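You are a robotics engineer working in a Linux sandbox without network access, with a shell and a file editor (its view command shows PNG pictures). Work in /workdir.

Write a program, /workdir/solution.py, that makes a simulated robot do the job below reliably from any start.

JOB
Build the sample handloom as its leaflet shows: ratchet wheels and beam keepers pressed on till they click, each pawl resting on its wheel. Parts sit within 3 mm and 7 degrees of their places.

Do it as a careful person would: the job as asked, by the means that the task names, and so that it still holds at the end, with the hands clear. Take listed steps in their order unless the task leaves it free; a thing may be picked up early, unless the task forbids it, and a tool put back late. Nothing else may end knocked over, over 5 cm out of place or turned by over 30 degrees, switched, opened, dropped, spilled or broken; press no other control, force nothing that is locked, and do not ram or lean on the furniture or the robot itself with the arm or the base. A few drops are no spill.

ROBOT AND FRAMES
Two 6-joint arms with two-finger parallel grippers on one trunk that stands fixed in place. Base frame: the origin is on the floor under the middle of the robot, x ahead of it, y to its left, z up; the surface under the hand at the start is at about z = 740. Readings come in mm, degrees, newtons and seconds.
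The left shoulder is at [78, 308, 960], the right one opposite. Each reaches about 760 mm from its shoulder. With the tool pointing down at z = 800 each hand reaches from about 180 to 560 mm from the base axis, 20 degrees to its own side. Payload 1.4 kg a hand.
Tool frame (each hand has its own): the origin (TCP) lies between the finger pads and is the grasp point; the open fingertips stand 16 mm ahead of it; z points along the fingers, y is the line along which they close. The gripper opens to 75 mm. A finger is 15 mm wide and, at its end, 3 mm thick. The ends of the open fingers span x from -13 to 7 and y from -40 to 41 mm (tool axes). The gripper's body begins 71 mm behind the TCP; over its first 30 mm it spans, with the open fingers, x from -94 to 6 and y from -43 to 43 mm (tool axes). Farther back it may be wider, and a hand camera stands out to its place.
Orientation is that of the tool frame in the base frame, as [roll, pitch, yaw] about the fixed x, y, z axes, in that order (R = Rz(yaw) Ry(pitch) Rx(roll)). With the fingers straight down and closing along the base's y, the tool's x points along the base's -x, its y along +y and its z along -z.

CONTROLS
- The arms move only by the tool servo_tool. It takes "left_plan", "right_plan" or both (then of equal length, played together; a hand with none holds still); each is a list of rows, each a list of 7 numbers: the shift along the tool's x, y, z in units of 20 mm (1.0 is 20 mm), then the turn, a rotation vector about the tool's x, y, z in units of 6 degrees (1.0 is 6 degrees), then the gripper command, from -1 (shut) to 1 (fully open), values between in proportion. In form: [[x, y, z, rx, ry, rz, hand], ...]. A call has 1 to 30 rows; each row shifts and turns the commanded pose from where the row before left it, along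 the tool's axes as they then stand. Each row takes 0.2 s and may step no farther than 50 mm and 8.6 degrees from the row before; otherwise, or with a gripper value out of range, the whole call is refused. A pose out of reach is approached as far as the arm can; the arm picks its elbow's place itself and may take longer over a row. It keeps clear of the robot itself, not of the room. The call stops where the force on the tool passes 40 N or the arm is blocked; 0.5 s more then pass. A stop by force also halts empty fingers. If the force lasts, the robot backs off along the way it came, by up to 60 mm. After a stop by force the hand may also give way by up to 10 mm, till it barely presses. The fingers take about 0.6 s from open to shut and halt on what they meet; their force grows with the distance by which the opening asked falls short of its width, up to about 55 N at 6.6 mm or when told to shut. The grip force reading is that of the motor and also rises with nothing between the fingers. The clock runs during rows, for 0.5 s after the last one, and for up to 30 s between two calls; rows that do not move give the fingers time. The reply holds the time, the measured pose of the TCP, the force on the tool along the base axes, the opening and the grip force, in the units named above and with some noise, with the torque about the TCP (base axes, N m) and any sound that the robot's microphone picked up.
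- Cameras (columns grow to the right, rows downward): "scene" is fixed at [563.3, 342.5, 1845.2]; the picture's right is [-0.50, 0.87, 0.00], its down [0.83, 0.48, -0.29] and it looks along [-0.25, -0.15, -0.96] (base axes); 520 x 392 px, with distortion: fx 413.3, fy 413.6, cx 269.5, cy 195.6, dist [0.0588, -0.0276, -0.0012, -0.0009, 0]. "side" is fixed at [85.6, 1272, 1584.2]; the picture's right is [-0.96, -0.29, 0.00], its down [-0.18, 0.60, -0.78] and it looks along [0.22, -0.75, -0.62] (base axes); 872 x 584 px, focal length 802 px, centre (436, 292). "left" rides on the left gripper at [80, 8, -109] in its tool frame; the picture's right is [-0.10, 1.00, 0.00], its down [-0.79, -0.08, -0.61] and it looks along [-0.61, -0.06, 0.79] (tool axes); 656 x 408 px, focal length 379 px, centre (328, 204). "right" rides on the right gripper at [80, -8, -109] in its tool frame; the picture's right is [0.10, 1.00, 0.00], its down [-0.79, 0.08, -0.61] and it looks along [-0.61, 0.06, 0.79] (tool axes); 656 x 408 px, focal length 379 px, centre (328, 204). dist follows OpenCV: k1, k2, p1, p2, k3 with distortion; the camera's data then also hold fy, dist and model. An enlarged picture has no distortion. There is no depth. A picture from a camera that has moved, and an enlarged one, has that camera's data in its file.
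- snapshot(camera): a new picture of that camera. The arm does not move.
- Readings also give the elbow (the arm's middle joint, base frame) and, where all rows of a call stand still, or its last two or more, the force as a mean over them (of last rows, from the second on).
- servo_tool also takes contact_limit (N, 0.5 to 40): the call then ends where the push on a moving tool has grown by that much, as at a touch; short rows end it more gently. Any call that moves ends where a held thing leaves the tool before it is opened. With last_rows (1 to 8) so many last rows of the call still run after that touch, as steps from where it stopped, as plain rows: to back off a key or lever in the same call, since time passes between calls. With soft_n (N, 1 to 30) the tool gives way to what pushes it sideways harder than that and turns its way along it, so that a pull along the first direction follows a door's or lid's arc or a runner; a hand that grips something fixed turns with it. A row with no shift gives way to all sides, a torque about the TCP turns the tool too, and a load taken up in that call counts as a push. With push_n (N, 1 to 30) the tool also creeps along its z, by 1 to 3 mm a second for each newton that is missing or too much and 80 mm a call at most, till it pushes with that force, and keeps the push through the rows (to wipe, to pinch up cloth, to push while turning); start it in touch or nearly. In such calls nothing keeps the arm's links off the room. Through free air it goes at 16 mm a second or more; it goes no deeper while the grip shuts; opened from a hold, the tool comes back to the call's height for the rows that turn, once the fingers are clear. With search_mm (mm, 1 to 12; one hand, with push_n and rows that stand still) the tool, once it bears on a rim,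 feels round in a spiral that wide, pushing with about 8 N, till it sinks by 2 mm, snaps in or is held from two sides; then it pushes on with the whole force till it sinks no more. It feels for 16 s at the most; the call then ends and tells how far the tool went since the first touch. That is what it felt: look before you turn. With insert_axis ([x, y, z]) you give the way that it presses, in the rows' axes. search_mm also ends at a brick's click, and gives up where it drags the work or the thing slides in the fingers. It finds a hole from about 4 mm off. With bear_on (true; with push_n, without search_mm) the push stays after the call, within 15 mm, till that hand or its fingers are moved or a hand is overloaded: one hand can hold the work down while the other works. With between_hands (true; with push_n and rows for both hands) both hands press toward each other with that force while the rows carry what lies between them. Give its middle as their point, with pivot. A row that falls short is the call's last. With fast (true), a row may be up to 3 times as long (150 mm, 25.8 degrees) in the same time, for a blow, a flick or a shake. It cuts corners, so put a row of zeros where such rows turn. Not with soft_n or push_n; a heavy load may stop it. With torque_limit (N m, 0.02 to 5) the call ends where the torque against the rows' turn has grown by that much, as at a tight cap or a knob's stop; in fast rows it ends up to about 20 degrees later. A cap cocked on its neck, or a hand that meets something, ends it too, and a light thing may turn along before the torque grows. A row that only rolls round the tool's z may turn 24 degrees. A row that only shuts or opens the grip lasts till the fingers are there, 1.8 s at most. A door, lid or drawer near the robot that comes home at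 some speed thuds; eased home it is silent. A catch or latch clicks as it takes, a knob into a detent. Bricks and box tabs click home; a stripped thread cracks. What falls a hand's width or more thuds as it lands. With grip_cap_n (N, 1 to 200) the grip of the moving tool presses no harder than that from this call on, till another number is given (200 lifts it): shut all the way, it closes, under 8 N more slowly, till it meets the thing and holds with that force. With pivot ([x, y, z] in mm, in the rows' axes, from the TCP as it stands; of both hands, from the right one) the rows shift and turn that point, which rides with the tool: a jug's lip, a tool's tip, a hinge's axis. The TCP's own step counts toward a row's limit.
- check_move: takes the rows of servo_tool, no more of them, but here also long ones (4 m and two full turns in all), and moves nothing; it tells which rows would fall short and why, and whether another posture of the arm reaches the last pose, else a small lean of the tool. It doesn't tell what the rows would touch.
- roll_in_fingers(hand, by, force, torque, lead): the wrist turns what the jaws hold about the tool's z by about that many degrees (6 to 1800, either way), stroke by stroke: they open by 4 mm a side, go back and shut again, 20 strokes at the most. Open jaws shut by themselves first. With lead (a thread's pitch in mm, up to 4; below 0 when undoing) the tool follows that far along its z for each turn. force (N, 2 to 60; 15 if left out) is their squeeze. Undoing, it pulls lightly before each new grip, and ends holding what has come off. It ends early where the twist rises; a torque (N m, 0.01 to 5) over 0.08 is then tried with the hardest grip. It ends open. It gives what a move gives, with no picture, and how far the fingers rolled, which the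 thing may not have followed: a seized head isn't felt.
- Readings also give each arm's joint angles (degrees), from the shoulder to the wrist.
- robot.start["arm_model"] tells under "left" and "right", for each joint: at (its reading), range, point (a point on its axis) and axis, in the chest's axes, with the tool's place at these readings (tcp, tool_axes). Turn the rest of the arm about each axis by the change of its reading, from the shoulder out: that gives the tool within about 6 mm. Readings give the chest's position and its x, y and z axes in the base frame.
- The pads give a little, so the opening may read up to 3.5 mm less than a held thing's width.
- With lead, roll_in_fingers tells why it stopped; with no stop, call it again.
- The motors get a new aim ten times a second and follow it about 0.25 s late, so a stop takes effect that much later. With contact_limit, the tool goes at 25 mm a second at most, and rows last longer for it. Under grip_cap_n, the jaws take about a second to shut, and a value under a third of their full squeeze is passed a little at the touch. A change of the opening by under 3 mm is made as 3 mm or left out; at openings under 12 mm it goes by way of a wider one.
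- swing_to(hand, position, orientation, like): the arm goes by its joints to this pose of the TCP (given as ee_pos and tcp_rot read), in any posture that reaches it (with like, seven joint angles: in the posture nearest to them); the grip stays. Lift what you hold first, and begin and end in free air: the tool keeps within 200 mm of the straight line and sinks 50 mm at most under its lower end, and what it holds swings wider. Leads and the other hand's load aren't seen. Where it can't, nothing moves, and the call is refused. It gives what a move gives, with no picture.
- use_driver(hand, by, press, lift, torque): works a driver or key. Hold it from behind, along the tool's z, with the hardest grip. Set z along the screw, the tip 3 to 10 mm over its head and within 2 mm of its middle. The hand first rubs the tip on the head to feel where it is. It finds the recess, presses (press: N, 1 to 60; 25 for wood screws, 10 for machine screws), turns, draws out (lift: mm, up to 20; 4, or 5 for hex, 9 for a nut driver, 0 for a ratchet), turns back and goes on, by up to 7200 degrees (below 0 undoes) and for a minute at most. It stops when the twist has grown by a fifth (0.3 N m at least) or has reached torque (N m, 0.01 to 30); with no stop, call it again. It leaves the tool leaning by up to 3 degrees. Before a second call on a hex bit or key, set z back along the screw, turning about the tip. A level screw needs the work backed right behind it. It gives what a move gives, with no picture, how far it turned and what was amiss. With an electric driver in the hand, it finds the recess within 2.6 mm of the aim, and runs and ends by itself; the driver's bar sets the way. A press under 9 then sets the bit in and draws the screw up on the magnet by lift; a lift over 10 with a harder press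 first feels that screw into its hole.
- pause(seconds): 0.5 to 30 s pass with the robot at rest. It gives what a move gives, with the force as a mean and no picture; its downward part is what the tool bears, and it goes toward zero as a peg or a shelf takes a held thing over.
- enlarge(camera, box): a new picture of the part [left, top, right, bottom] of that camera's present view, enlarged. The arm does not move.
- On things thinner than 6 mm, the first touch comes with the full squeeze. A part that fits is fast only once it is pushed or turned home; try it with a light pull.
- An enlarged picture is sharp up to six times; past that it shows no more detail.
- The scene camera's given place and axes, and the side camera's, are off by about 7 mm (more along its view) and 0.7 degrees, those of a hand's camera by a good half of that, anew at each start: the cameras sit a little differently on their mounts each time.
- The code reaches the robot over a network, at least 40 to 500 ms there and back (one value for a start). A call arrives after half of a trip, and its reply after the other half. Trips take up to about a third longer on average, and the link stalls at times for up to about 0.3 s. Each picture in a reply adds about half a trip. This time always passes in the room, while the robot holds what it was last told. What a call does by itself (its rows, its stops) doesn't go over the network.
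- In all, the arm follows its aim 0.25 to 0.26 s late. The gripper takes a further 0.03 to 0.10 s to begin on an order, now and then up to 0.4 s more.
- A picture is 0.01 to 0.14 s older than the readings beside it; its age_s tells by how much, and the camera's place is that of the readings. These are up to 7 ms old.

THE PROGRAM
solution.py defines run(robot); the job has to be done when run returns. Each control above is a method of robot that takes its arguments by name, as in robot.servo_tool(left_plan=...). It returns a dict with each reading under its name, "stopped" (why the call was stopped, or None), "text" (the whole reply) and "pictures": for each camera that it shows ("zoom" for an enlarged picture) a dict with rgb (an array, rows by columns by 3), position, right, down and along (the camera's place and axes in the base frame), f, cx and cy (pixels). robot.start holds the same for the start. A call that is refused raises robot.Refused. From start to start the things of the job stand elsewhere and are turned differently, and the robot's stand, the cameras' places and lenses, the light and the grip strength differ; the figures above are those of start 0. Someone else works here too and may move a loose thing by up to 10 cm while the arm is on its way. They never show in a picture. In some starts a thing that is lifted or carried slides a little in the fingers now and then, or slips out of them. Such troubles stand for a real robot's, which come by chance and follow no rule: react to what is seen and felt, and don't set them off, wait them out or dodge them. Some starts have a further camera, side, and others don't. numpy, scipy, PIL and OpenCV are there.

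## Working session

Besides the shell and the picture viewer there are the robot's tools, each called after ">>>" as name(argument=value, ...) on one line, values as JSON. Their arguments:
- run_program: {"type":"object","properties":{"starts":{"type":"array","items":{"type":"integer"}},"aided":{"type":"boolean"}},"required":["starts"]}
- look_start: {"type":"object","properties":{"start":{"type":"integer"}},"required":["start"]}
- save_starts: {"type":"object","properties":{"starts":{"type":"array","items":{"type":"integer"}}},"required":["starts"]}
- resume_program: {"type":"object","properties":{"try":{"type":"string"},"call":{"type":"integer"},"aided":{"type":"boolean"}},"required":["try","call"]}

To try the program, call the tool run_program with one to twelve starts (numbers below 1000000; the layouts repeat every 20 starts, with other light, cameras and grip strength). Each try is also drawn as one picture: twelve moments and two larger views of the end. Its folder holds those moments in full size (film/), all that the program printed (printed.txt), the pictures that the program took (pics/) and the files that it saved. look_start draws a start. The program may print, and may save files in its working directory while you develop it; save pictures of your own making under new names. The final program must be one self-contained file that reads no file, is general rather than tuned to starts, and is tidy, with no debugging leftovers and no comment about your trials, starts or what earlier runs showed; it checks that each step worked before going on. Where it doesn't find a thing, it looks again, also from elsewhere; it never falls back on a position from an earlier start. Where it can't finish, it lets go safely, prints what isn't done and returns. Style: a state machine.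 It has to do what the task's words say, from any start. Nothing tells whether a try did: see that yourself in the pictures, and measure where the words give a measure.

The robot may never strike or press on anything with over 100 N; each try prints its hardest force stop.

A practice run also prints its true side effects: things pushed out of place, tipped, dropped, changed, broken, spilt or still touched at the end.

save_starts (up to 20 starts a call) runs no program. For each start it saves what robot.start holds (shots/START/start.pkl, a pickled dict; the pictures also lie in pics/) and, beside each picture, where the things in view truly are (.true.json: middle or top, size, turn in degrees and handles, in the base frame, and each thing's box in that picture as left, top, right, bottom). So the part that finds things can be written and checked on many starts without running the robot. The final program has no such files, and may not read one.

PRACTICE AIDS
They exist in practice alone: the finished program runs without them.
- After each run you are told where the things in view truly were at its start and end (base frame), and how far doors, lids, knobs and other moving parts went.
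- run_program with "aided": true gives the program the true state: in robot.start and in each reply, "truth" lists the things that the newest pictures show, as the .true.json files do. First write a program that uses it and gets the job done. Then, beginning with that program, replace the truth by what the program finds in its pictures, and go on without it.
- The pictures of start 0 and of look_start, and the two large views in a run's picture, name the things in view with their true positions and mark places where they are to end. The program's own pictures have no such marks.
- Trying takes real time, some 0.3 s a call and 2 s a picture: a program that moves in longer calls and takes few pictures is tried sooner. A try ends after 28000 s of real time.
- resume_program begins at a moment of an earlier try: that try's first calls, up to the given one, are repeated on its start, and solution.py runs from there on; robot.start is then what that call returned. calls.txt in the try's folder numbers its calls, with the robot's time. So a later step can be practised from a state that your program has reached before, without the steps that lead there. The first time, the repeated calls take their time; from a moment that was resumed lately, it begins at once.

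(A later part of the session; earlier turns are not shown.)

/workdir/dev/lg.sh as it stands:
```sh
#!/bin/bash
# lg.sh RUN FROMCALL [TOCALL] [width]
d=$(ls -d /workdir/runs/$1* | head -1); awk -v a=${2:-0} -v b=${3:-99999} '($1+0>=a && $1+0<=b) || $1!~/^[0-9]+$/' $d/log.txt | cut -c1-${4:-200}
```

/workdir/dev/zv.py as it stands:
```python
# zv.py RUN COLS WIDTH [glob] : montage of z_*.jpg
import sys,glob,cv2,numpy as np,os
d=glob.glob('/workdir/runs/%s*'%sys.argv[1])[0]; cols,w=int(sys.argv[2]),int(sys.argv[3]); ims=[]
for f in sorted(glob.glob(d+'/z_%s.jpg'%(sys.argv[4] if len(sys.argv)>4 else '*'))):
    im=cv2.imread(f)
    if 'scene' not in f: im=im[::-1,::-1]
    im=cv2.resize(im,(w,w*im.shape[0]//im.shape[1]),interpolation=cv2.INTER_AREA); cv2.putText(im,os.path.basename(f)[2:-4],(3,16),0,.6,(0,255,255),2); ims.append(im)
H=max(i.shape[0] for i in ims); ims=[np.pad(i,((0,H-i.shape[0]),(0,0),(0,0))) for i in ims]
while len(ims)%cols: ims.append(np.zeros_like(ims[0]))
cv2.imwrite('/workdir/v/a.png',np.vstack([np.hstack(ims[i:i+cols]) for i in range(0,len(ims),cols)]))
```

```bash
cd /workdir && cat runs/037*/log.txt; python3 dev/zv.py 037 4 390
```

```text
1132 9.2
1134 9.2
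1136 9.0
1137 END clock 1459 real 4
```

View /workdir/v/a.png

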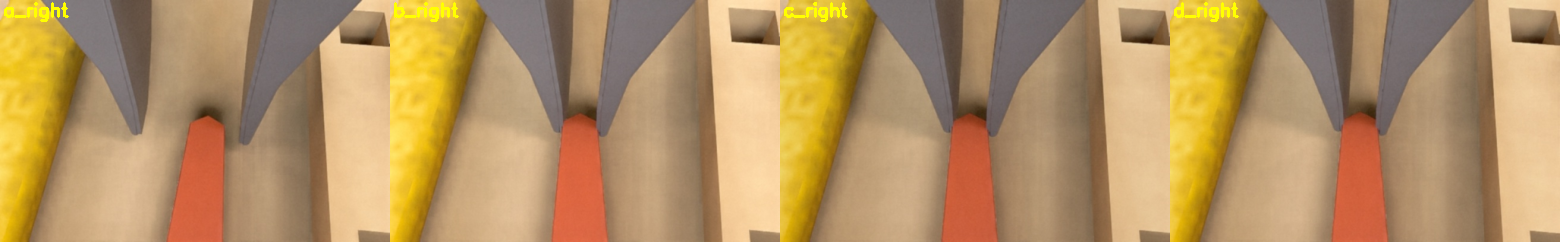

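```bash
cd /workdir
dev/lg.sh 019_start4 590 640 200 | grep "^[0-9]" | sed 's/  */ /g' | cut -c1-170 | tail -32; python3 -c "
import cv2
im=cv2.imread('runs/019_start4/film.png'); cv2.imwrite('v/a.png',im[600:])"
```

```text
610 L at [-3.4 0.2 17.1] tilt [ 0.2 12.1 0. ] F [0.3 0.6 1.5] 
611 L at [-3.9 -0.1 16.6] tilt [ 0.2 12.1 0. ] F [0.6 1.8 4.5] 
612 B4[1. 0.] at [-0.5 0. 16.1] tilt [ 0.1 11.3 0.3] F [-0.5 -1.7 2.5] 
613 B4[1.8 0. ] at [-0. 1.1 15.6] tilt [ 0.3 11.2 0.3] F [-0.7 -7.8 2.5] 
614 B4[2.6 0. ] at [ 2.5 1.3 15.6] tilt [ 0.2 10.6 0.1] F [-1.5 -3.3 1.7] 
615 B4[3.4 0. ] at [ 2.4 0.8 12.9] tilt [ 0.2 10.7 0.1] F [-3.7 -6.1 0.2] 
616 L at [1.4 0.3 4.7] tilt [-0.1 0.9 0. ] F [-1.2 -5.4 -0.7] 
617 L at [0.6 1.3 3.3] tilt [0.1 0.9 0.1] F [ 0.3 -1.5 1.2] 
618 L at [0.3 0.9 0. ] tilt [0.2 0.9 0.1] F [-0.3 1.1 0.5] 
619 L at [ 0.3 0.9 -0.5] tilt [0.2 0.9 0.1] F [-0.4 0.3 1.7] 
620 L at [ 0. 0.3 -1.2] tilt [0.1 0.9 0.1] F [-0.5 2.1 5.8] 
621 L at [-0. 0.3 -1.7] tilt [0.1 0.8 0.1] F [0.6 2.9 7.6] 
621 ATTEMPT rail True
621 == release rail clock 762 real 741
622 B2 at [-0.2 -0. -0.6] tilt [0.1 0.5 0.1] F [0.8 1.5 1.7] 
624 == check rail clock 767 real 744
627 fit 75 sc 645 cam [-0.1 -1. 0.5] 0.3 | rail 0.90/405 [ 0.3 -0.5 0.1] 0.2 | base 0.91/241 [ 0.1 -0.2 0. ] 0.1 | frame tray 0.88/285 | plain side 0.86/438 | pinned side
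627 placed 0.5633336656416088 0.25970237340450164
627 == choose rail clock 767 real 747
627 == plan rail clock 767 real 747
627 == spot rail clock 767 real 747
632 fit 76 sc 174 cam [ 0.3 2.9 -0.7] 0.5 | rail 0.84/160 [-0.6 -0. 0. ] 0.5 | base 0.76/162 [ 0.5 -1.7 0. ] 0.1 | frame tray 0.64/157 | plain side 0.86/85 | rail 0.97/99
632 == grasp rail clock 780 real 753
638 == weigh rail clock 787 real 758
639 fit 77 sc 138 cam [-0.3 1.2 -1.5] 0.2 | base 0.66/160 [ 0.1 -0.5 0. ] 0.1 | frame tray 0.62/162 [ 0.1 -0.3 0. ] 0.1 | plain side 0.83/58 | rail 0.98/95 | rail 0.68/95
639 == plan rail clock 787 real 759
639 == carry rail clock 787 real 759
640 STOPPED stopped in row 1 (left hand): the held thing left the tool; the commanded pose is now the measured one
640 TEXT ['stopped in row 1 (left hand): the held thing left the tool; the commanded pose is now the measured one'] {'stopped': 'stopped in row 1 (left hand): the held th
640 SETBACK the left arm was stopped: stopped in row 1 (left hand): the held thing left the tool; the commanded pose is now the measured one
640 Traceback (most recent call last):
640 END clock 789 real 760
```

View /workdir/v/a.png

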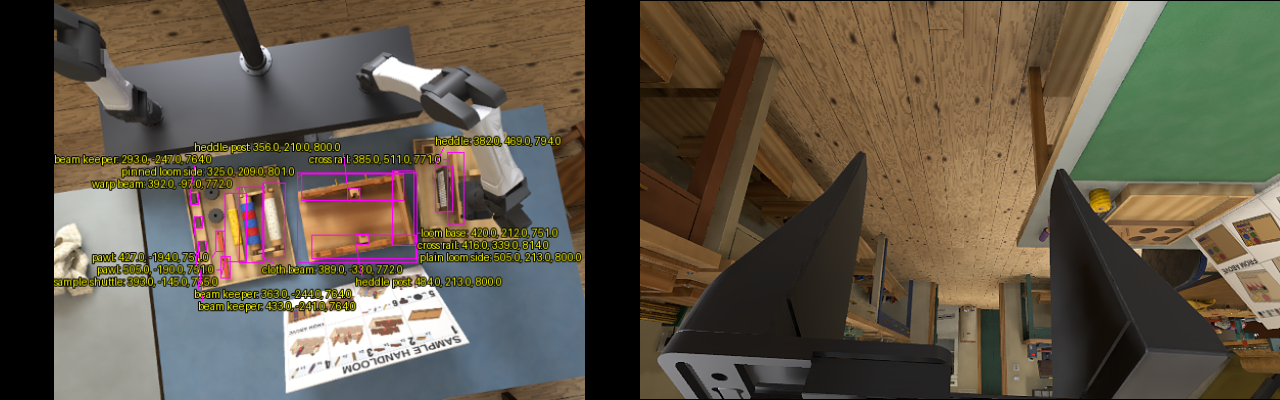

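```bash
cd /workdir && ls && wc -l src/*.py dev/*.py
```

```text
dev
pics
runs
shots
solution.py
src
src_old3
start0
v
    10 src/0_head.py
   204 src/a_geom.py
   132 src/b_models.py
   264 src/c_vision.py
   227 src/d_arm.py
   116 src/e_plan.py
   290 src/f_loom.py
   194 src/g_world.py
   455 src/h_build.py
    11 dev/aims.py
    22 dev/arm1.py
    53 dev/arm2.py
   133 dev/debug.py
    75 dev/dims.py
    22 dev/e1.py
    33 dev/e2.py
    16 dev/e3.py
    42 dev/e4.py
    26 dev/e5.py
    14 dev/e6.py
    28 dev/env.py
    31 dev/envd.py
    53 dev/fing.py
    10 dev/fv.py
    18 dev/kin0.py
    76 dev/lib0.py
    17 dev/m.py
    23 dev/meas.py
    19 dev/mk.py
    16 dev/plan1.py
    23 dev/plib.py
    77 dev/pm.py
    14 dev/surv.py
     6 dev/t.py
    15 dev/x1.py
    21 dev/x2.py
    39 dev/x3.py
    31 dev/x4.py
    23 dev/x5.py
    37 dev/x6.py
    46 dev/x7.py
    47 dev/x8.py
     9 dev/x9.py
     9 dev/xlib.py
    10 dev/zv.py
  3037 total
```

```bash
cd /workdir && cat src/0_head.py src/a_geom.py src/b_models.py
```

```text
import functools
import itertools
import math

import cv2
import numpy as np
from scipy.optimize import least_squares
from scipy.spatial import ConvexHull
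from scipy.spatial.transform import Rotation

# ---------------------------------------------------------------- geometry

X, Y, Z = np.eye(3)


def unit(v):
    v = np.asarray(v, float)
    return v / np.linalg.norm(v, axis=-1, keepdims=True)


def rot(vector):
    """Rotation matrix of a rotation vector in radians."""
    return cv2.Rodrigues(np.asarray(vector, float))[0]


def turn(axis, degrees):
    return rot(np.asarray(axis, float) * math.radians(degrees))


def turns(axis, degrees):
    """Rotation matrices about one axis, for many angles."""
    K, a = np.cross(np.eye(3), axis), np.radians(degrees)[..., None, None]
    return np.eye(3) + np.sin(a) * K + (1 - np.cos(a)) * (K @ K)


def rotvec(R):
    return Rotation.from_matrix(R[..., :3, :3]).as_rotvec()


def angle(R):
    return math.degrees(math.acos(min(1.0, max(-1.0, (R[0, 0] + R[1, 1] + R[2, 2] - 1) / 2))))


def pose(p=(0, 0, 0), R=None):
    T = np.eye(4)
    T[:3, 3] = p
    if R is not None:
        T[:3, :3] = R
    return T


def flat(x, y, z, yaw=0.0):
    return pose((x, y, z), turn(Z, yaw))


def spun(axis, degrees):
    return pose(R=turn(axis, degrees))


def inv(T):
    return pose(-T[:3, :3].T @ T[:3, 3], T[:3, :3].T)


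def apply(T, points):
    """Points as carried by a pose, or by each of a stack of poses."""
    moved = np.asarray(points, float) @ np.swapaxes(T[..., :3, :3], -1, -2)
    return moved + (T[:3, 3] if T.ndim == 2 else T[:, None, :3, 3])


def shifted(T, by):
    moved = T.copy()
    moved[..., :3, 3] += by
    return moved


def twist(step, pivot):
    """The motion that turns by step[3:] about pivot and shifts by step[:3]."""
    R = rot(step[3:])
    return pose(pivot - R @ pivot + step[:3], R)


def untwist(T, pivot):
    return np.r_[apply(T, pivot) - pivot, rotvec(T)]


def between(A, B, share):
    return pose(A[:3, 3] + share * (B[:3, 3] - A[:3, 3]),
                rot(share * rotvec(B[:3, :3] @ A[:3, :3].T)) @ A[:3, :3])


def apart(A, B):
    """Distance in mm and angle in degrees between two poses."""
    return float(np.linalg.norm(A[:3, 3] - B[:3, 3])), angle(A[:3, :3].T @ B[:3, :3])


def line(A, B, step, degrees=3.0):
    """Poses on the straight way from A to B, without A."""
    distance, turned = apart(A, B)
    count = max(1, math.ceil(distance / step), math.ceil(turned / degrees))
    return np.array([between(A, B, (k + 1) / count) for k in range(count)])


def heading(T):
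    return math.degrees(math.atan2(T[1, 0], T[0, 0]))


class Solid:
    """A convex piece: its planes (inside where n.p <= d), corners and edges, and whether these show."""

    def __init__(self, corners, colour, seen=True):
        hull = ConvexHull(corners)
        _, first = np.unique(hull.equations.round(4) + 0.0, axis=0, return_index=True)
        self.normals, self.offsets = hull.equations[first, :3], -hull.equations[first, 3]
        self.corners, self.colour, self.seen, self.round = hull.points[hull.vertices], colour, seen, None
        on = np.abs(self.corners @ self.normals.T - self.offsets) < 1e-2
        self.lines = [(self.corners[i], self.corners[j]) for i in range(len(on)) for j in range(i)
                      if (on[i] & on[j]).sum() > 1]


def box(xs, ys, zs, colour, seen=True):
    return Solid([(x, y, z) for x in xs for y in ys for z in zs], colour, seen)


def ring(centre, axis, radius, count):
    """Points on a circle, and their tangents."""
    u, v = np.roll(axis, 1), np.roll(axis, 2)
    a = np.arange(count)[:, None] * 2 * math.pi / count
    return centre + radius * (np.cos(a) * u + np.sin(a) * v), np.cos(a) * v - np.sin(a) * u


def rod(centre, axis, span, radius, colour):
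    ends = [np.asarray(centre, float) + axis * s for s in span]
    solid = Solid(np.vstack([ring(e, axis, radius, 12)[0] for e in ends]), colour, seen=False)
    solid.round = (ends, axis, radius)
    return solid


def along(a, b, spacing):
    """Points on a line, and their tangents."""
    count = max(1, int(round(np.linalg.norm(b - a) / spacing)))
    return a + (b - a) * (np.arange(count)[:, None] + 0.5) / count, np.tile(unit(b - a), (count, 1))


class Shape:
    """A union of convex solids, with points along the edges that a camera can see.

    holes and lines add edges, fringe is the doubtful zone round it in a picture, and berth the room
    that anything else must leave it."""

    def __init__(self, solids, holes=(), lines=(), spacing=2.0, fringe=-0.3, berth=0.0):
        self.solids, self.spacing, self.fringe, self.berth = solids, spacing, fringe, berth
        self.normals = np.vstack([s.normals for s in solids])
        self.offsets = np.concatenate([s.offsets for s in solids])
        self.starts = np.cumsum([0] + [len(s.offsets) for s in solids[:-1]])
        self.corners = np.vstack([s.corners for s in solids])
        self.low, self.high = self.corners.min(0), self.corners.max(0)
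        self.middle, self.reach = (self.low + self.high) / 2, np.linalg.norm(self.high - self.low) / 2
        rims = [(e, s.round[1], s.round[2]) for s in solids if s.round for e in s.round[0]]
        marks = [along(a, b, spacing) for s in solids if s.seen for a, b in s.lines]
        marks += [ring(c, axis, r, max(16, int(6.3 * r / spacing))) for c, axis, r in rims]
        points, tangents = (np.vstack([m[k] for m in marks] + [np.zeros((0, 3))]) for k in (0, 1))
        keep = self.creased(points, tangents)
        marks = [(points[keep], tangents[keep])] + [ring(np.array(c, float), axis, r, 24) for c, axis, r in holes]
        marks += [along(np.array(a), np.array(b), spacing) for a, b in lines]
        self.points, self.tangents = (np.vstack([m[k] for m in marks]) for k in (0, 1))

    def probes(self):
        """Points on its corners and edges, to feel for collisions with."""
        spread = []
        for solid in self.solids:
            spacing = max(np.linalg.norm(np.ptp(solid.corners, axis=0)) / 9, 4.5)
            spread += [solid.corners] + [along(a, b, spacing)[0] for a, b in solid.lines
                                         if np.linalg.norm(b - a) > 1.4 * spacing]
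        points = np.vstack(spread)
        points = points[np.unique(points // 1.5, axis=0, return_index=True)[1]]
        return points[self.depth(points) > -0.2]

    def depth(self, points):
        """About how far each point lies outside the shape; below zero inside."""
        return np.maximum.reduceat(points @ self.normals.T - self.offsets, self.starts, axis=1).min(1)

    def creased(self, points, tangents):
        """Tells the true edges from seams between solids that lie flush."""
        u = unit(np.cross(tangents, [0.31, 0.53, 0.79]))
        v = np.cross(tangents, u)
        inside = sum(self.depth(points + 0.3 * (math.cos(a) * u + math.sin(a) * v)) < 0
                     for a in np.arange(16) * math.pi / 8 + 0.01)
        return (np.abs(inside - 8) > 1) & (inside < 15)

    def outline(self, eye):
        """Edge points and tangents as seen from eye, with the flanks of round solids."""
        marks = [(self.points, self.tangents)]
        for (a, b), axis, radius in (s.round for s in self.solids if s.round):
            out = eye - a - axis * ((eye - a) @ axis)
            far = np.linalg.norm(out)
            if far > 1.5 * radius:
                for side in (-1, 1):
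                    off = radius / far * (out * radius / far
                                          + side * np.cross(axis, out) * math.sqrt(1 - (radius / far) ** 2))
                    marks.append(along(a + off, b + off, self.spacing))
        return np.vstack([m[0] for m in marks]), np.vstack([m[1] for m in marks])

    def hit(self, eye, rays, grow=0.0):
        """Where along each ray the shape is first met (inf if never), and on which solid."""
        slope = (rays @ self.normals.T).astype(np.float32)
        slope[np.abs(slope) < 1e-7] = 1e-7
        at = (self.offsets + grow - self.normals @ eye).astype(np.float32) / slope
        enter = np.maximum.reduceat(np.where(slope < 0, at, -np.inf), self.starts, axis=1)
        leave = np.minimum.reduceat(np.where(slope > 0, at, np.inf), self.starts, axis=1)
        enter = np.where((enter < leave) & (leave > 0), enter, np.inf)
        return enter.min(1), enter.argmin(1)


# ---------------------------------------------------------------- the kit

TABLE = 740.0
ANY, WOOD, TAN, SIDE, BROWN, GREY, RED, YELLOW, WHITE, BLUE, CRIMSON, METAL = range(12)


def tint(green, blue, slant, long, narrow):
    """A colour as an ellipse in the plane of log(G/R) and log(B/R)."""
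    way = unit([slant, 1.0])
    return [green, blue, way[0] / long, way[1] / long, way[1] / narrow, -way[0] / narrow]


PALETTE = np.array([
    [0] * 6, tint(-0.38, -0.88, 0.42, 0.42, 0.10), tint(-0.29, -0.70, 0.42, 0.38, 0.10),
    tint(-0.54, -1.25, 0.28, 0.70, 0.15), tint(-0.24, -0.38, 0.45, 0.36, 0.13),
    tint(-0.04, -0.08, 0.45, 0.30, 0.12), tint(-0.92, -1.35, 0.55, 0.50, 0.18),
    tint(-0.28, -2.10, 0.03, 0.90, 0.20), tint(-0.09, -0.22, 0.50, 0.28, 0.10),
    tint(0.35, 0.85, 0.55, 0.45, 0.14), tint(-1.30, -1.45, 0.70, 0.55, 0.22), [0] * 6])
SHADES = {WHITE: 1, GREY: -1, BROWN: -1}

ORIGIN = (0, 0, 0)


def mirrored(make):
    return [make(s) for s in (-1, 1)]


def base_shape():
    """The origin is the middle of the top; x runs along the grooves."""
    deep = (-14, 0)
    solids = [box((-160, 160), (-105, 105), (-22, -14), WOOD), box((-160, 160), (-53.5, 53.5), deep, WOOD)]
    for s in (-1, 1):
        solids += [box((-160, 160), (s * 91.5, s * 105), deep, WOOD), box((-160, 160), (s * 74.5, s * 78.5), deep, WOOD)]
        solids += mirrored(lambda t: box((t * 145.5, t * 160), (s * 78.5, s * 91.5), deep, WOOD))
        solids += mirrored(lambda t: box((t * 12.5, t * 160), (s * 53.5, s * 74.5), deep, WOOD))
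    return Shape(solids)


def comb(xs, half, lows, highs, colour):
    return [box(xs[i:i + 2], (-half, half), zs, colour) for i, zs in enumerate(zip(lows, highs))]


def side_shape(pinned):
    xs = [-145, -133.6, -122.4, -91.6, -78.4, -60, -46.5, -23.5, 60, 78.4, 91.6, 122.4, 133.6, 145]
    tops = [80, 62, 80, 48.6, 80, 105, 97, 105, 80, 48.6, 80, 62, 80]
    pins = mirrored(lambda s: rod((s * 42, 0, 88), Y, (-26, -6), 3.9, METAL)) if pinned else []
    return Shape(comb(xs, 6, [0] * 13, tops, SIDE) + pins)


def beam_shape(yarn):
    """x runs from the steel stub to the knob."""
    core = [((-110, -94.8), 4, METAL), ((-94.8, 92.6), 6, WOOD), ((-77.5, 77.5), 15, WOOD), ((92.6, 107.6), 16.9, WOOD)]
    return Shape([rod(ORIGIN, X, *piece) for piece in core + yarn])


def wheel_shape():
    """Its flanks mirror whatever is near, so only the toothed rims of its faces are looked for."""
    rim = [turn(Z, 22.5 * k + a) @ (r, 0, 0) for k in range(16) for a, r in ((-8, 20), (-2.5, 22), (2.5, 22), (8, 20))]
    body = Solid([turn(Z, 22.5 * k) @ (21, 0, z) for k in range(16) for z in (-6.9, 6.9)], METAL, seen=False)
    face = Solid([turn(Z, 45 * k) @ (16, 0, z) for k in range(8) for z in (-7, 7)], GREY, seen=False)
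    lines = [(a + z * Z, b + z * Z) for a, b in zip(rim, rim[1:] + rim[:1]) for z in (-7, 7)]
    return Shape([body, face], mirrored(lambda s: ((0, 0, 7 * s), Z, 4.6)), lines, spacing=1.5)


def pawl_shape():
    """The origin is the middle of the hole; x runs to the tip."""
    shank = Solid([(x, s * y, z) for x, y in ((4, 7.5), (52, 4.8), (54.7, 0)) for s in (-1, 1) for z in (-5, 5)], RED)
    return Shape([rod(ORIGIN, Z, (-5, 5), 9, RED), shank], holes=mirrored(lambda s: ((0, 0, 5 * s), Z, 4.3)), spacing=1.5)


def tray_solids(ys):
    rim = (5.5, 15.5)
    return ([box((-160, 160), ys, (0, 5.5), TAN), box((-160, 160), (ys[0], ys[0] + 5), rim, TAN),
             box((-160, 160), (ys[1] - 5, ys[1]), rim, TAN)]
            + mirrored(lambda s: box((s * 155, s * 160), (ys[0] + 5, ys[1] - 5), rim, TAN)))


def frame_tray_shape():
    solids = tray_solids((-250.5, 35.5))
    for s in (-1, 1):
        solids += [box((s * 37, s * 53), ys, (5.5, 23), TAN)
                   for ys in ((-197, -191.5), (-180.5, -149.5), (-138.5, -107.5), (-96.5, -50.5), (-37.5, -6.5), (6.5, 20))]
        solids += [box((s * 105.5, s * 139), (-229, -191), (5.5, 27), TAN)]
    return Shape(solids, spacing=3)


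def fittings_tray_shape():
    solids = tray_solids((-128, 148)) + [box((-125, 125), (-111.3, -85), (5.5, 26.5), TAN)]
    for ys in ((28, 41.5), (54.5, 105.5), (118.5, 131)):
        solids += mirrored(lambda s: box((s * 81, s * 89), ys, (5.5, 37.5), TAN))
    return Shape(solids, spacing=3)


SHAPES = {
    'table': Shape([box((-200, 1200), (-900, 1200), (-30, 0), ANY, seen=False)]),
    'leaflet': Shape([Solid([(x, y, z) for x, z in ((0, 0), (150, 258), (190, 0)) for y in (-210, 210)], WHITE)],
                     spacing=6, berth=12),
    'base': base_shape(),
    'frame tray': frame_tray_shape(),
    'fittings tray': fittings_tray_shape(),
    'plain side': side_shape(False),
    'pinned side': side_shape(True),
    'rail': Shape(comb([-103, -92, -78, 78, 92, 103], 5, [0, 18, 0, 18, 0], [44] * 5, WOOD)),
    'post': Shape([box((-12, 12), (-10, 10), (0, 37.5), WOOD), box((-12, 12), (-10, 2), (37.5, 110), WOOD)]
                  + mirrored(lambda s: box((s * 5.6, s * 12), (2, 10), (37.5, 110), WOOD))),
    'heddle': Shape([box((-61.5, 61.5), (-5, 5), zs, BROWN) for zs in ((0, 12.5), (77.3, 90))]
                    + mirrored(lambda s: box((s * 52, s * 61.5), (-5, 5), (12.5, 77.3), BROWN))
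                    + [box((-55, 55), (-1, 1), (5, 85), METAL, seen=False)]),
    'cloth beam': beam_shape([((-60, 60), 17, WHITE)]),
    'warp beam': beam_shape([((24 * k - 60, 24 * k - 36), 20, (BLUE, CRIMSON)[k % 2]) for k in range(5)]),
    'shuttle': Shape([box((-100, 100), (-10.8, 10.8), (-5, 5), WOOD),
                      Solid([(s * x, t * y, u * z) for x, y, z in ((53.5, 10.8, 6.5), (50.5, 13.5, 6.5), (50.5, 10.8, 9.5))
                             for s in (-1, 1) for t in (-1, 1) for u in (-1, 1)], YELLOW)]),
    'wheel': wheel_shape(),
    'pawl': pawl_shape(),
    'keeper': Shape([box((-15, 15), (-7.5, 7.5), (0, 12), BROWN), box((-6, 6), (-6, 6), (-17, 0), BROWN)], spacing=1.0),
}

# The heights at which parts can rest on the things that hold them.
FLOORS = {'base': 0.0, 'frame tray': 5.5, 'fittings tray': 5.5}

# Where the parts are packed, in the frame of their tray.
PACKING = {
    'frame tray': [('plain side', flat(0, 0, 9)), ('pinned side', flat(0, -44, 9)), ('rail', flat(0, -102, 9)),
                   ('rail', flat(0, -144, 9)), ('heddle', flat(0, -186, 9)),
                   ('post', flat(-122, -210, 9, 90)), ('post', flat(122, -210, 9, 90))],
    'fittings tray': [('cloth beam', flat(0, 112, 32)), ('warp beam', flat(0, 48, 32)), ('shuttle', flat(0, 0, 15.5))]
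    + [('wheel', flat(x, -50, 13)) for x in (-115, -45)] + [('pawl', flat(x, -50, 11)) for x in (8, 86)]
    + [('keeper', flat(x, -98, 27)) for x in (-105, -35, 35, 105)],
}
```

```bash
cd /workdir && cat src/c_vision.py
```

```text
# ---------------------------------------------------------------- seeing

class Thing:
    """A shape with a pose in the base frame; holder is the tray or base that it rests on."""

    def __init__(self, name, shape, T, holder=None):
        self.name, self.shape, self.T, self.holder = name, shape, T, holder


class View:
    """A picture with the pose T of its camera (x right, y down, z ahead)."""

    def __init__(self, picture, T):
        self.T, self.f = T, picture['f']
        self.centre = np.array([picture['cx'], picture['cy']]) - 0.5
        self.rgb = cv2.GaussianBlur(picture['rgb'].astype(np.float32), (0, 0), 0.7)
        self.size = np.array(self.rgb.shape[1::-1])

    @property
    def eye(self):
        return self.T[:3, 3]

    def project(self, points):
        local = (np.asarray(points, float) - self.eye) @ self.T[:3, :3]
        return self.centre + self.f * local[..., :2] / np.maximum(local[..., 2:], 1.0), local[..., 2]

    def rays(self, pixels):
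        flat_part = (np.asarray(pixels, float) - self.centre) / self.f
        return np.concatenate([flat_part, np.ones_like(flat_part[..., :1])], -1) @ self.T[:3, :3].T

    def on_level(self, pixels, z):
        rays = self.rays(pixels)
        return self.eye + rays * (z - self.eye[2]) / rays[..., 2:]

    def shows(self, pixels, border=3):
        return ((pixels > border) & (pixels < self.size - 1 - border)).all(-1)

    def sample(self, pixels):
        return cv2.remap(self.rgb, pixels.astype(np.float32), None, cv2.INTER_LINEAR,
                         borderMode=cv2.BORDER_REPLICATE)


def cast(eye, rays, things, grow=lambda thing: 0.0):
    """For each ray: where it first meets one of the things, and the colour there."""
    nearest, colours = np.full(len(rays), np.inf), np.zeros(len(rays), int)
    ways = unit(rays)
    for thing in things:
        R = thing.T[:3, :3]
        local_eye = (eye - thing.T[:3, 3]) @ R
        to_middle = R @ (thing.shape.middle - local_eye)
        near = np.flatnonzero(to_middle @ to_middle - (ways @ to_middle) ** 2 < (thing.shape.reach + 3) ** 2)
        if len(near):
            at, solid = thing.shape.hit(local_eye, rays[near] @ R, grow(thing))
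            closer = (at < nearest[near]) & (at > 0)
            nearest[near[closer]] = at[closer]
            colours[near[closer]] = np.array([s.colour for s in thing.shape.solids])[solid[closer]]
    return nearest, colours


def chroma(rgb):
    """Hue and saturation as two numbers that shadows hardly change."""
    logs = np.log(rgb + 6.0)
    return logs[..., 1:] - logs[..., :1]


def likeness(rgb, colour):
    """From 0 to 1: how well rgb fits a colour of the palette."""
    model = PALETTE[colour]
    off = chroma(rgb) - model[..., :2]
    first = (off * model[..., 2:4]).sum(-1)
    second = (off * model[..., 4:6]).sum(-1)
    return np.exp(-0.5 * (first ** 2 + second ** 2))


class Freedom:
    """An uncertain motion of some things and views; each column of basis is one sigma of it."""

    def __init__(self, members, pivot, shift, tilt, axes=np.eye(3)):
        self.members, self.pivot = list(members), np.array(pivot, float)
        sigmas = np.r_[np.broadcast_to(shift, 3), np.radians(np.broadcast_to(tilt, 3))]
        self.basis = (np.kron(np.eye(2), axes) * sigmas)[:, sigmas > 0]

    def move(self, amounts):
        motion = twist(self.basis @ amounts, self.pivot)
        for member in self.members:
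            member.T = motion @ member.T

    def speeds(self, points):
        """How each point moves with each column: points by 3 by columns."""
        arms = (points - self.pivot)[:, None, :]
        return (self.basis[:3].T + np.cross(self.basis[3:].T, arms)).transpose(0, 2, 1)


class Marks:
    """Points on the edges of one thing that a view shows, and the edges found across them."""

    PEAKS = 6

    def __init__(self, view, thing, scene, most):
        self.view, self.thing, self.scene = view, thing, scene
        points, tangents = thing.shape.outline(apply(inv(thing.T), view.eye))
        points, tangents = apply(thing.T, points), tangents @ thing.T[:3, :3].T
        pixels, depth = view.project(points)
        ahead = view.project(points + 0.1 * tangents)[0] - pixels
        pace = np.linalg.norm(ahead, axis=1) * 10 * thing.shape.spacing
        keep = np.flatnonzero((depth > 40) & view.shows(pixels) & (pace > 0.25 * thing.shape.spacing * view.f / depth))
        keep = keep[(keep * 0.618034) % 1 < pace[keep] / 4]
        keep = keep[(keep * 0.414214) % 1 < 3 * most / max(len(keep), 1)]
        first = cast(view.eye, points[keep] - view.eye, scene, lambda t: -0.1 if t is thing else t.shape.fringe)[0]
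        keep = keep[first > 1 - 1.0 / depth[keep]]
        keep = keep[(keep * 0.732051) % 1 < most / max(len(keep), 1)]
        self.points, self.pixels, self.depth = points[keep], pixels[keep], depth[keep]
        self.tangent = unit(ahead[keep]) if len(keep) else ahead[keep]
        self.normal = self.tangent[:, ::-1] * [-1, 1]
        self.noise = np.hypot(0.6, 0.2 * view.f / self.depth)

    def pull(self):
        """Pixels across the edge for each mm that a point moves."""
        back = -(self.normal * (self.pixels - self.view.centre)).sum(1, keepdims=True)
        return np.hstack([self.normal * self.view.f, back]) / self.depth[:, None] @ self.view.T[:3, :3].T

    def slopes(self, freedoms):
        pull, columns = self.pull(), []
        for freedom in freedoms:
            sign = (self.thing in freedom.members) - (self.view in freedom.members)
            columns.append(sign * np.einsum('ni,nik->nk', pull, freedom.speeds(self.points)))
        return np.hstack(columns)

    def search(self, reach):
        """Finds the likeliest edges up to reach pixels to either side of each point."""
        view, reach = self.view, int(reach) + 4
        steps = np.arange(-reach, reach + 1)
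        line = self.pixels[:, None] + steps[:, None] * self.normal[:, None]
        rgb = sum(view.sample(line + k * self.tangent[:, None]) for k in (-3, -1, 1, 3)) / 4
        change = np.linalg.norm(rgb[:, 2:] - rgb[:, :-2], axis=2)
        strength = (change / (rgb[:, 1:-1].mean(2) + 30))[:, 2:-2]
        left, middle, right = change[:, 1:-3], change[:, 2:-2], change[:, 3:-1]
        weight = strength ** 2 / (strength ** 2 + 0.07 ** 2) * (0.7 + 0.3 * np.minimum(strength / 0.4, 1))
        weight *= (middle > left) & (middle >= right) & view.shows(line[:, 3:-3])
        self.sides = [cast(view.eye, view.rays(self.pixels + k * self.normal), self.scene)[1] for k in (-2.5, 2.5)]
        for colours, beside in zip(self.sides, (rgb[:, :-6], rgb[:, 6:])):
            weight *= 0.12 + 0.88 * likeness(beside, colours[:, None])
        offset = steps[3:-3] + 0.5 * (left - right) / np.minimum(left - 2 * middle + right, -1e-3)
        best = np.argsort(-weight * (1.3 - np.abs(steps[3:-3]) / reach), axis=1)[:, :self.PEAKS]
        self.offsets, self.weights = (np.take_along_axis(a, best, 1) for a in (offset, weight))


class Fit:
    """Moves the freedoms till the things' edges lie on the edges in the views.

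    scene holds everything that may hide an edge; support tells afterwards, for each thing, the share
    of its edge points that found an edge, and count how many of them were in view."""

    ALIKE = 5.0

    def __init__(self, views, things, scene, freedoms, starts=48, most=260):
        self.freedoms = freedoms
        self.cuts = np.cumsum([0] + [f.basis.shape[1] for f in freedoms])
        self.amounts, self.spread = np.zeros(self.cuts[-1]), np.eye(self.cuts[-1])
        self.support, self.count, self.score = dict.fromkeys(things, 0.0), dict.fromkeys(things, 0), 0.0
        for scale, tries in ((1.0, starts), (0.25, starts // 4), (0.0, 0)):
            self.marks = [m for m in (Marks(v, t, scene, most) for v in views for t in things) if len(m.points)]
            if self.marks:
                self.settle(scale, tries + 1)

    def settle(self, scale, tries):
        slopes = [m.slopes(self.freedoms) for m in self.marks]
        for marks, J in zip(self.marks, slopes):
            doubt = np.percentile(np.linalg.norm(J, axis=1), 85)
            marks.search(np.clip(3 * scale * doubt + 4 * marks.noise.mean(), 5, 110))
        J = np.vstack(slopes)
        offsets, weights, noise = (np.concatenate([getattr(m, a) for m in self.marks]).astype(np.float32)
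                                   for a in ('offsets', 'weights', 'noise'))
        doubt = scale * np.linalg.norm(J, axis=1)

        def match(steps, width):
            miss = offsets - (steps @ J.T).astype(np.float32)[:, :, None]
            near = weights * np.exp(-0.5 * np.minimum((miss / width[:, None].astype(np.float32)) ** 2, 50))
            total = near.sum(2)
            merit = np.log1p(near.max(2) / 0.15).sum(1) / self.ALIKE - 0.5 * ((self.amounts + steps) ** 2).sum(1)
            return (near * miss).sum(2) / (total + 1e-9), total / (total + 0.15), merit

        steps = np.random.default_rng(0).normal(size=(8 * tries, J.shape[1])) * scale
        steps = steps[np.argsort(-match(steps, noise + 0.3 * doubt)[2])[:tries]]
        steps[0] = 0
        for stage, share in enumerate((0.35, 0.25, 0.18, 0.12, 0.08, 0.05, 0.03, 0.015, 0, 0, 0)):
            width = 1.3 * noise + share * doubt
            miss, trust, merit = match(steps, width)
            if stage in (4, 7):
                best = np.argsort(-merit)[:max(1, len(steps) // 2)]
                steps, miss, trust = steps[best], miss[best], trust[best]
            weighted = (trust / (self.ALIKE * (0.7 * width) ** 2))[:, None, :] * J.T
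            firm = weighted @ J + np.eye(J.shape[1])
            steps = steps + np.linalg.solve(firm, weighted @ miss[:, :, None] - (self.amounts + steps)[:, :, None])[..., 0]
        miss, trust, merit = match(steps, 1.3 * noise)
        best = merit.argmax()
        self.amounts, self.spread, self.score = self.amounts + steps[best], np.linalg.inv(firm[best]), merit[best]
        for freedom, amounts in zip(self.freedoms, np.split(steps[best], self.cuts[1:-1])):
            freedom.move(amounts)
        cuts = np.cumsum([len(m.points) for m in self.marks])[:-1]
        for marks, misses, trusts in zip(self.marks, np.split(miss[best], cuts), np.split(trust[best], cuts)):
            marks.miss, marks.trust = misses, trusts
        for thing in self.support:
            found = np.concatenate([m.trust > 0.55 for m in self.marks if m.thing is thing] + [[]])
            self.support[thing], self.count[thing] = found.sum() / max(len(found), 1), len(found)

    def share(self, things):
        """The support of some things together."""
        return sum(self.support[t] * self.count[t] for t in things) / max(sum(self.count[t] for t in things), 1)

    def doubt(self, thing, other, point):
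        """Covariance of where a point of thing lies against other."""
        speeds = np.hstack([((thing in f.members) - (other in f.members)) * f.speeds(np.array([point]))[0]
                            for f in self.freedoms])
        return speeds @ self.spread @ speeds.T




def stencil(group, T, eye, level, cell, half):
    """The colours of a group of shapes at the pose T, as the eye sees them against a level, round T."""
    labels = np.zeros((2 * half + 1, 2 * half + 1), np.uint8)
    solids = [(apply(T @ local, s.corners), s.colour) for shape, local in group for s in shape.solids]
    for corners, colour in sorted(solids, key=lambda s: s[0][:, 2].max()):
        cells = ((eye + (corners - eye) * (level - eye[2]) / (corners[:, 2:] - eye[2]) - T[:3, 3])[:, :2] / cell + half)
        cv2.fillConvexPoly(labels, cv2.convexHull((cells * 8).astype(np.int32)), int(colour), shift=3)
    return labels


def hunt(view, group, screens, centre, span, cell, yaws, count):
    """Scores and poses of the likeliest places, by its colours, of a group of shapes that stands level.

    It is sought up to span from centre in x and y, wherever the screens don't hide the view."""
    corners = np.vstack([apply(local, shape.corners) for shape, local in group])
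    half = int(1.25 * np.linalg.norm(corners, axis=1).max() / cell) + 4
    level = centre[2] + corners[:, 2].mean()
    steps = [cell * np.arange(-n, n + 1) for n in (np.array(span) / cell).astype(int) + half]
    points = np.stack(np.broadcast_arrays(centre[0] + steps[0], centre[1] + steps[1][:, None], level), -1)
    pixels, depth = view.project(points)
    seen = view.shows(pixels) & (depth > 40)
    seen[seen] = cast(view.eye, points[seen] - view.eye, screens, lambda t: max(t.shape.fringe, 0))[0] > 1
    rgb = view.sample(pixels)
    colours = {s.colour for shape, _ in group for s in shape.solids} - {ANY, METAL}
    light = np.log((rgb.mean(2) + 5) / (np.median(rgb.mean(2)[seen]) + 5)) if seen.any() else 0.0
    votes = {c: likeness(rgb, c) * (np.clip(4 * SHADES[c] * light - 0.6, 0, 1) if c in SHADES else 1) for c in colours}
    votes = {c: ((vote - 0.4) * seen).astype(np.float32) for c, vote in votes.items()}
    found = []
    for yaw in yaws:
        labels = stencil(group, flat(*centre, yaw), view.eye, level, cell, half)
        rim = cv2.dilate(labels, np.ones((3, 3), np.uint8), iterations=3) * (labels == 0)
        score, total = 0.0, 0.0
        for colour in colours:
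            for sign, cells in ((1, labels == colour), (-2, rim == colour)):
                if cells.any():
                    kernel = cells.astype(np.float32) * np.float32(sign / math.sqrt(cells.sum()))
                    score, total = score + cv2.matchTemplate(votes[colour], kernel, cv2.TM_CCORR), total + np.abs(kernel).sum()
        peaks = np.argwhere(score >= cv2.dilate(score, np.ones((7, 7), np.uint8)))
        for i, j in peaks[np.argsort(-score[tuple(peaks.T)])[:count]]:
            found.append((2 * score[i, j] / total, flat(*points[i + half, j + half, :2], centre[2], yaw)))
    best = []
    for score, T in sorted(found, key=lambda f: -f[0]):
        if len(best) < count and all(apart(T, other)[0] > 6 * cell or apart(T, other)[1] > 40 for _, other in best):
            best.append((score, T))
    return best
```

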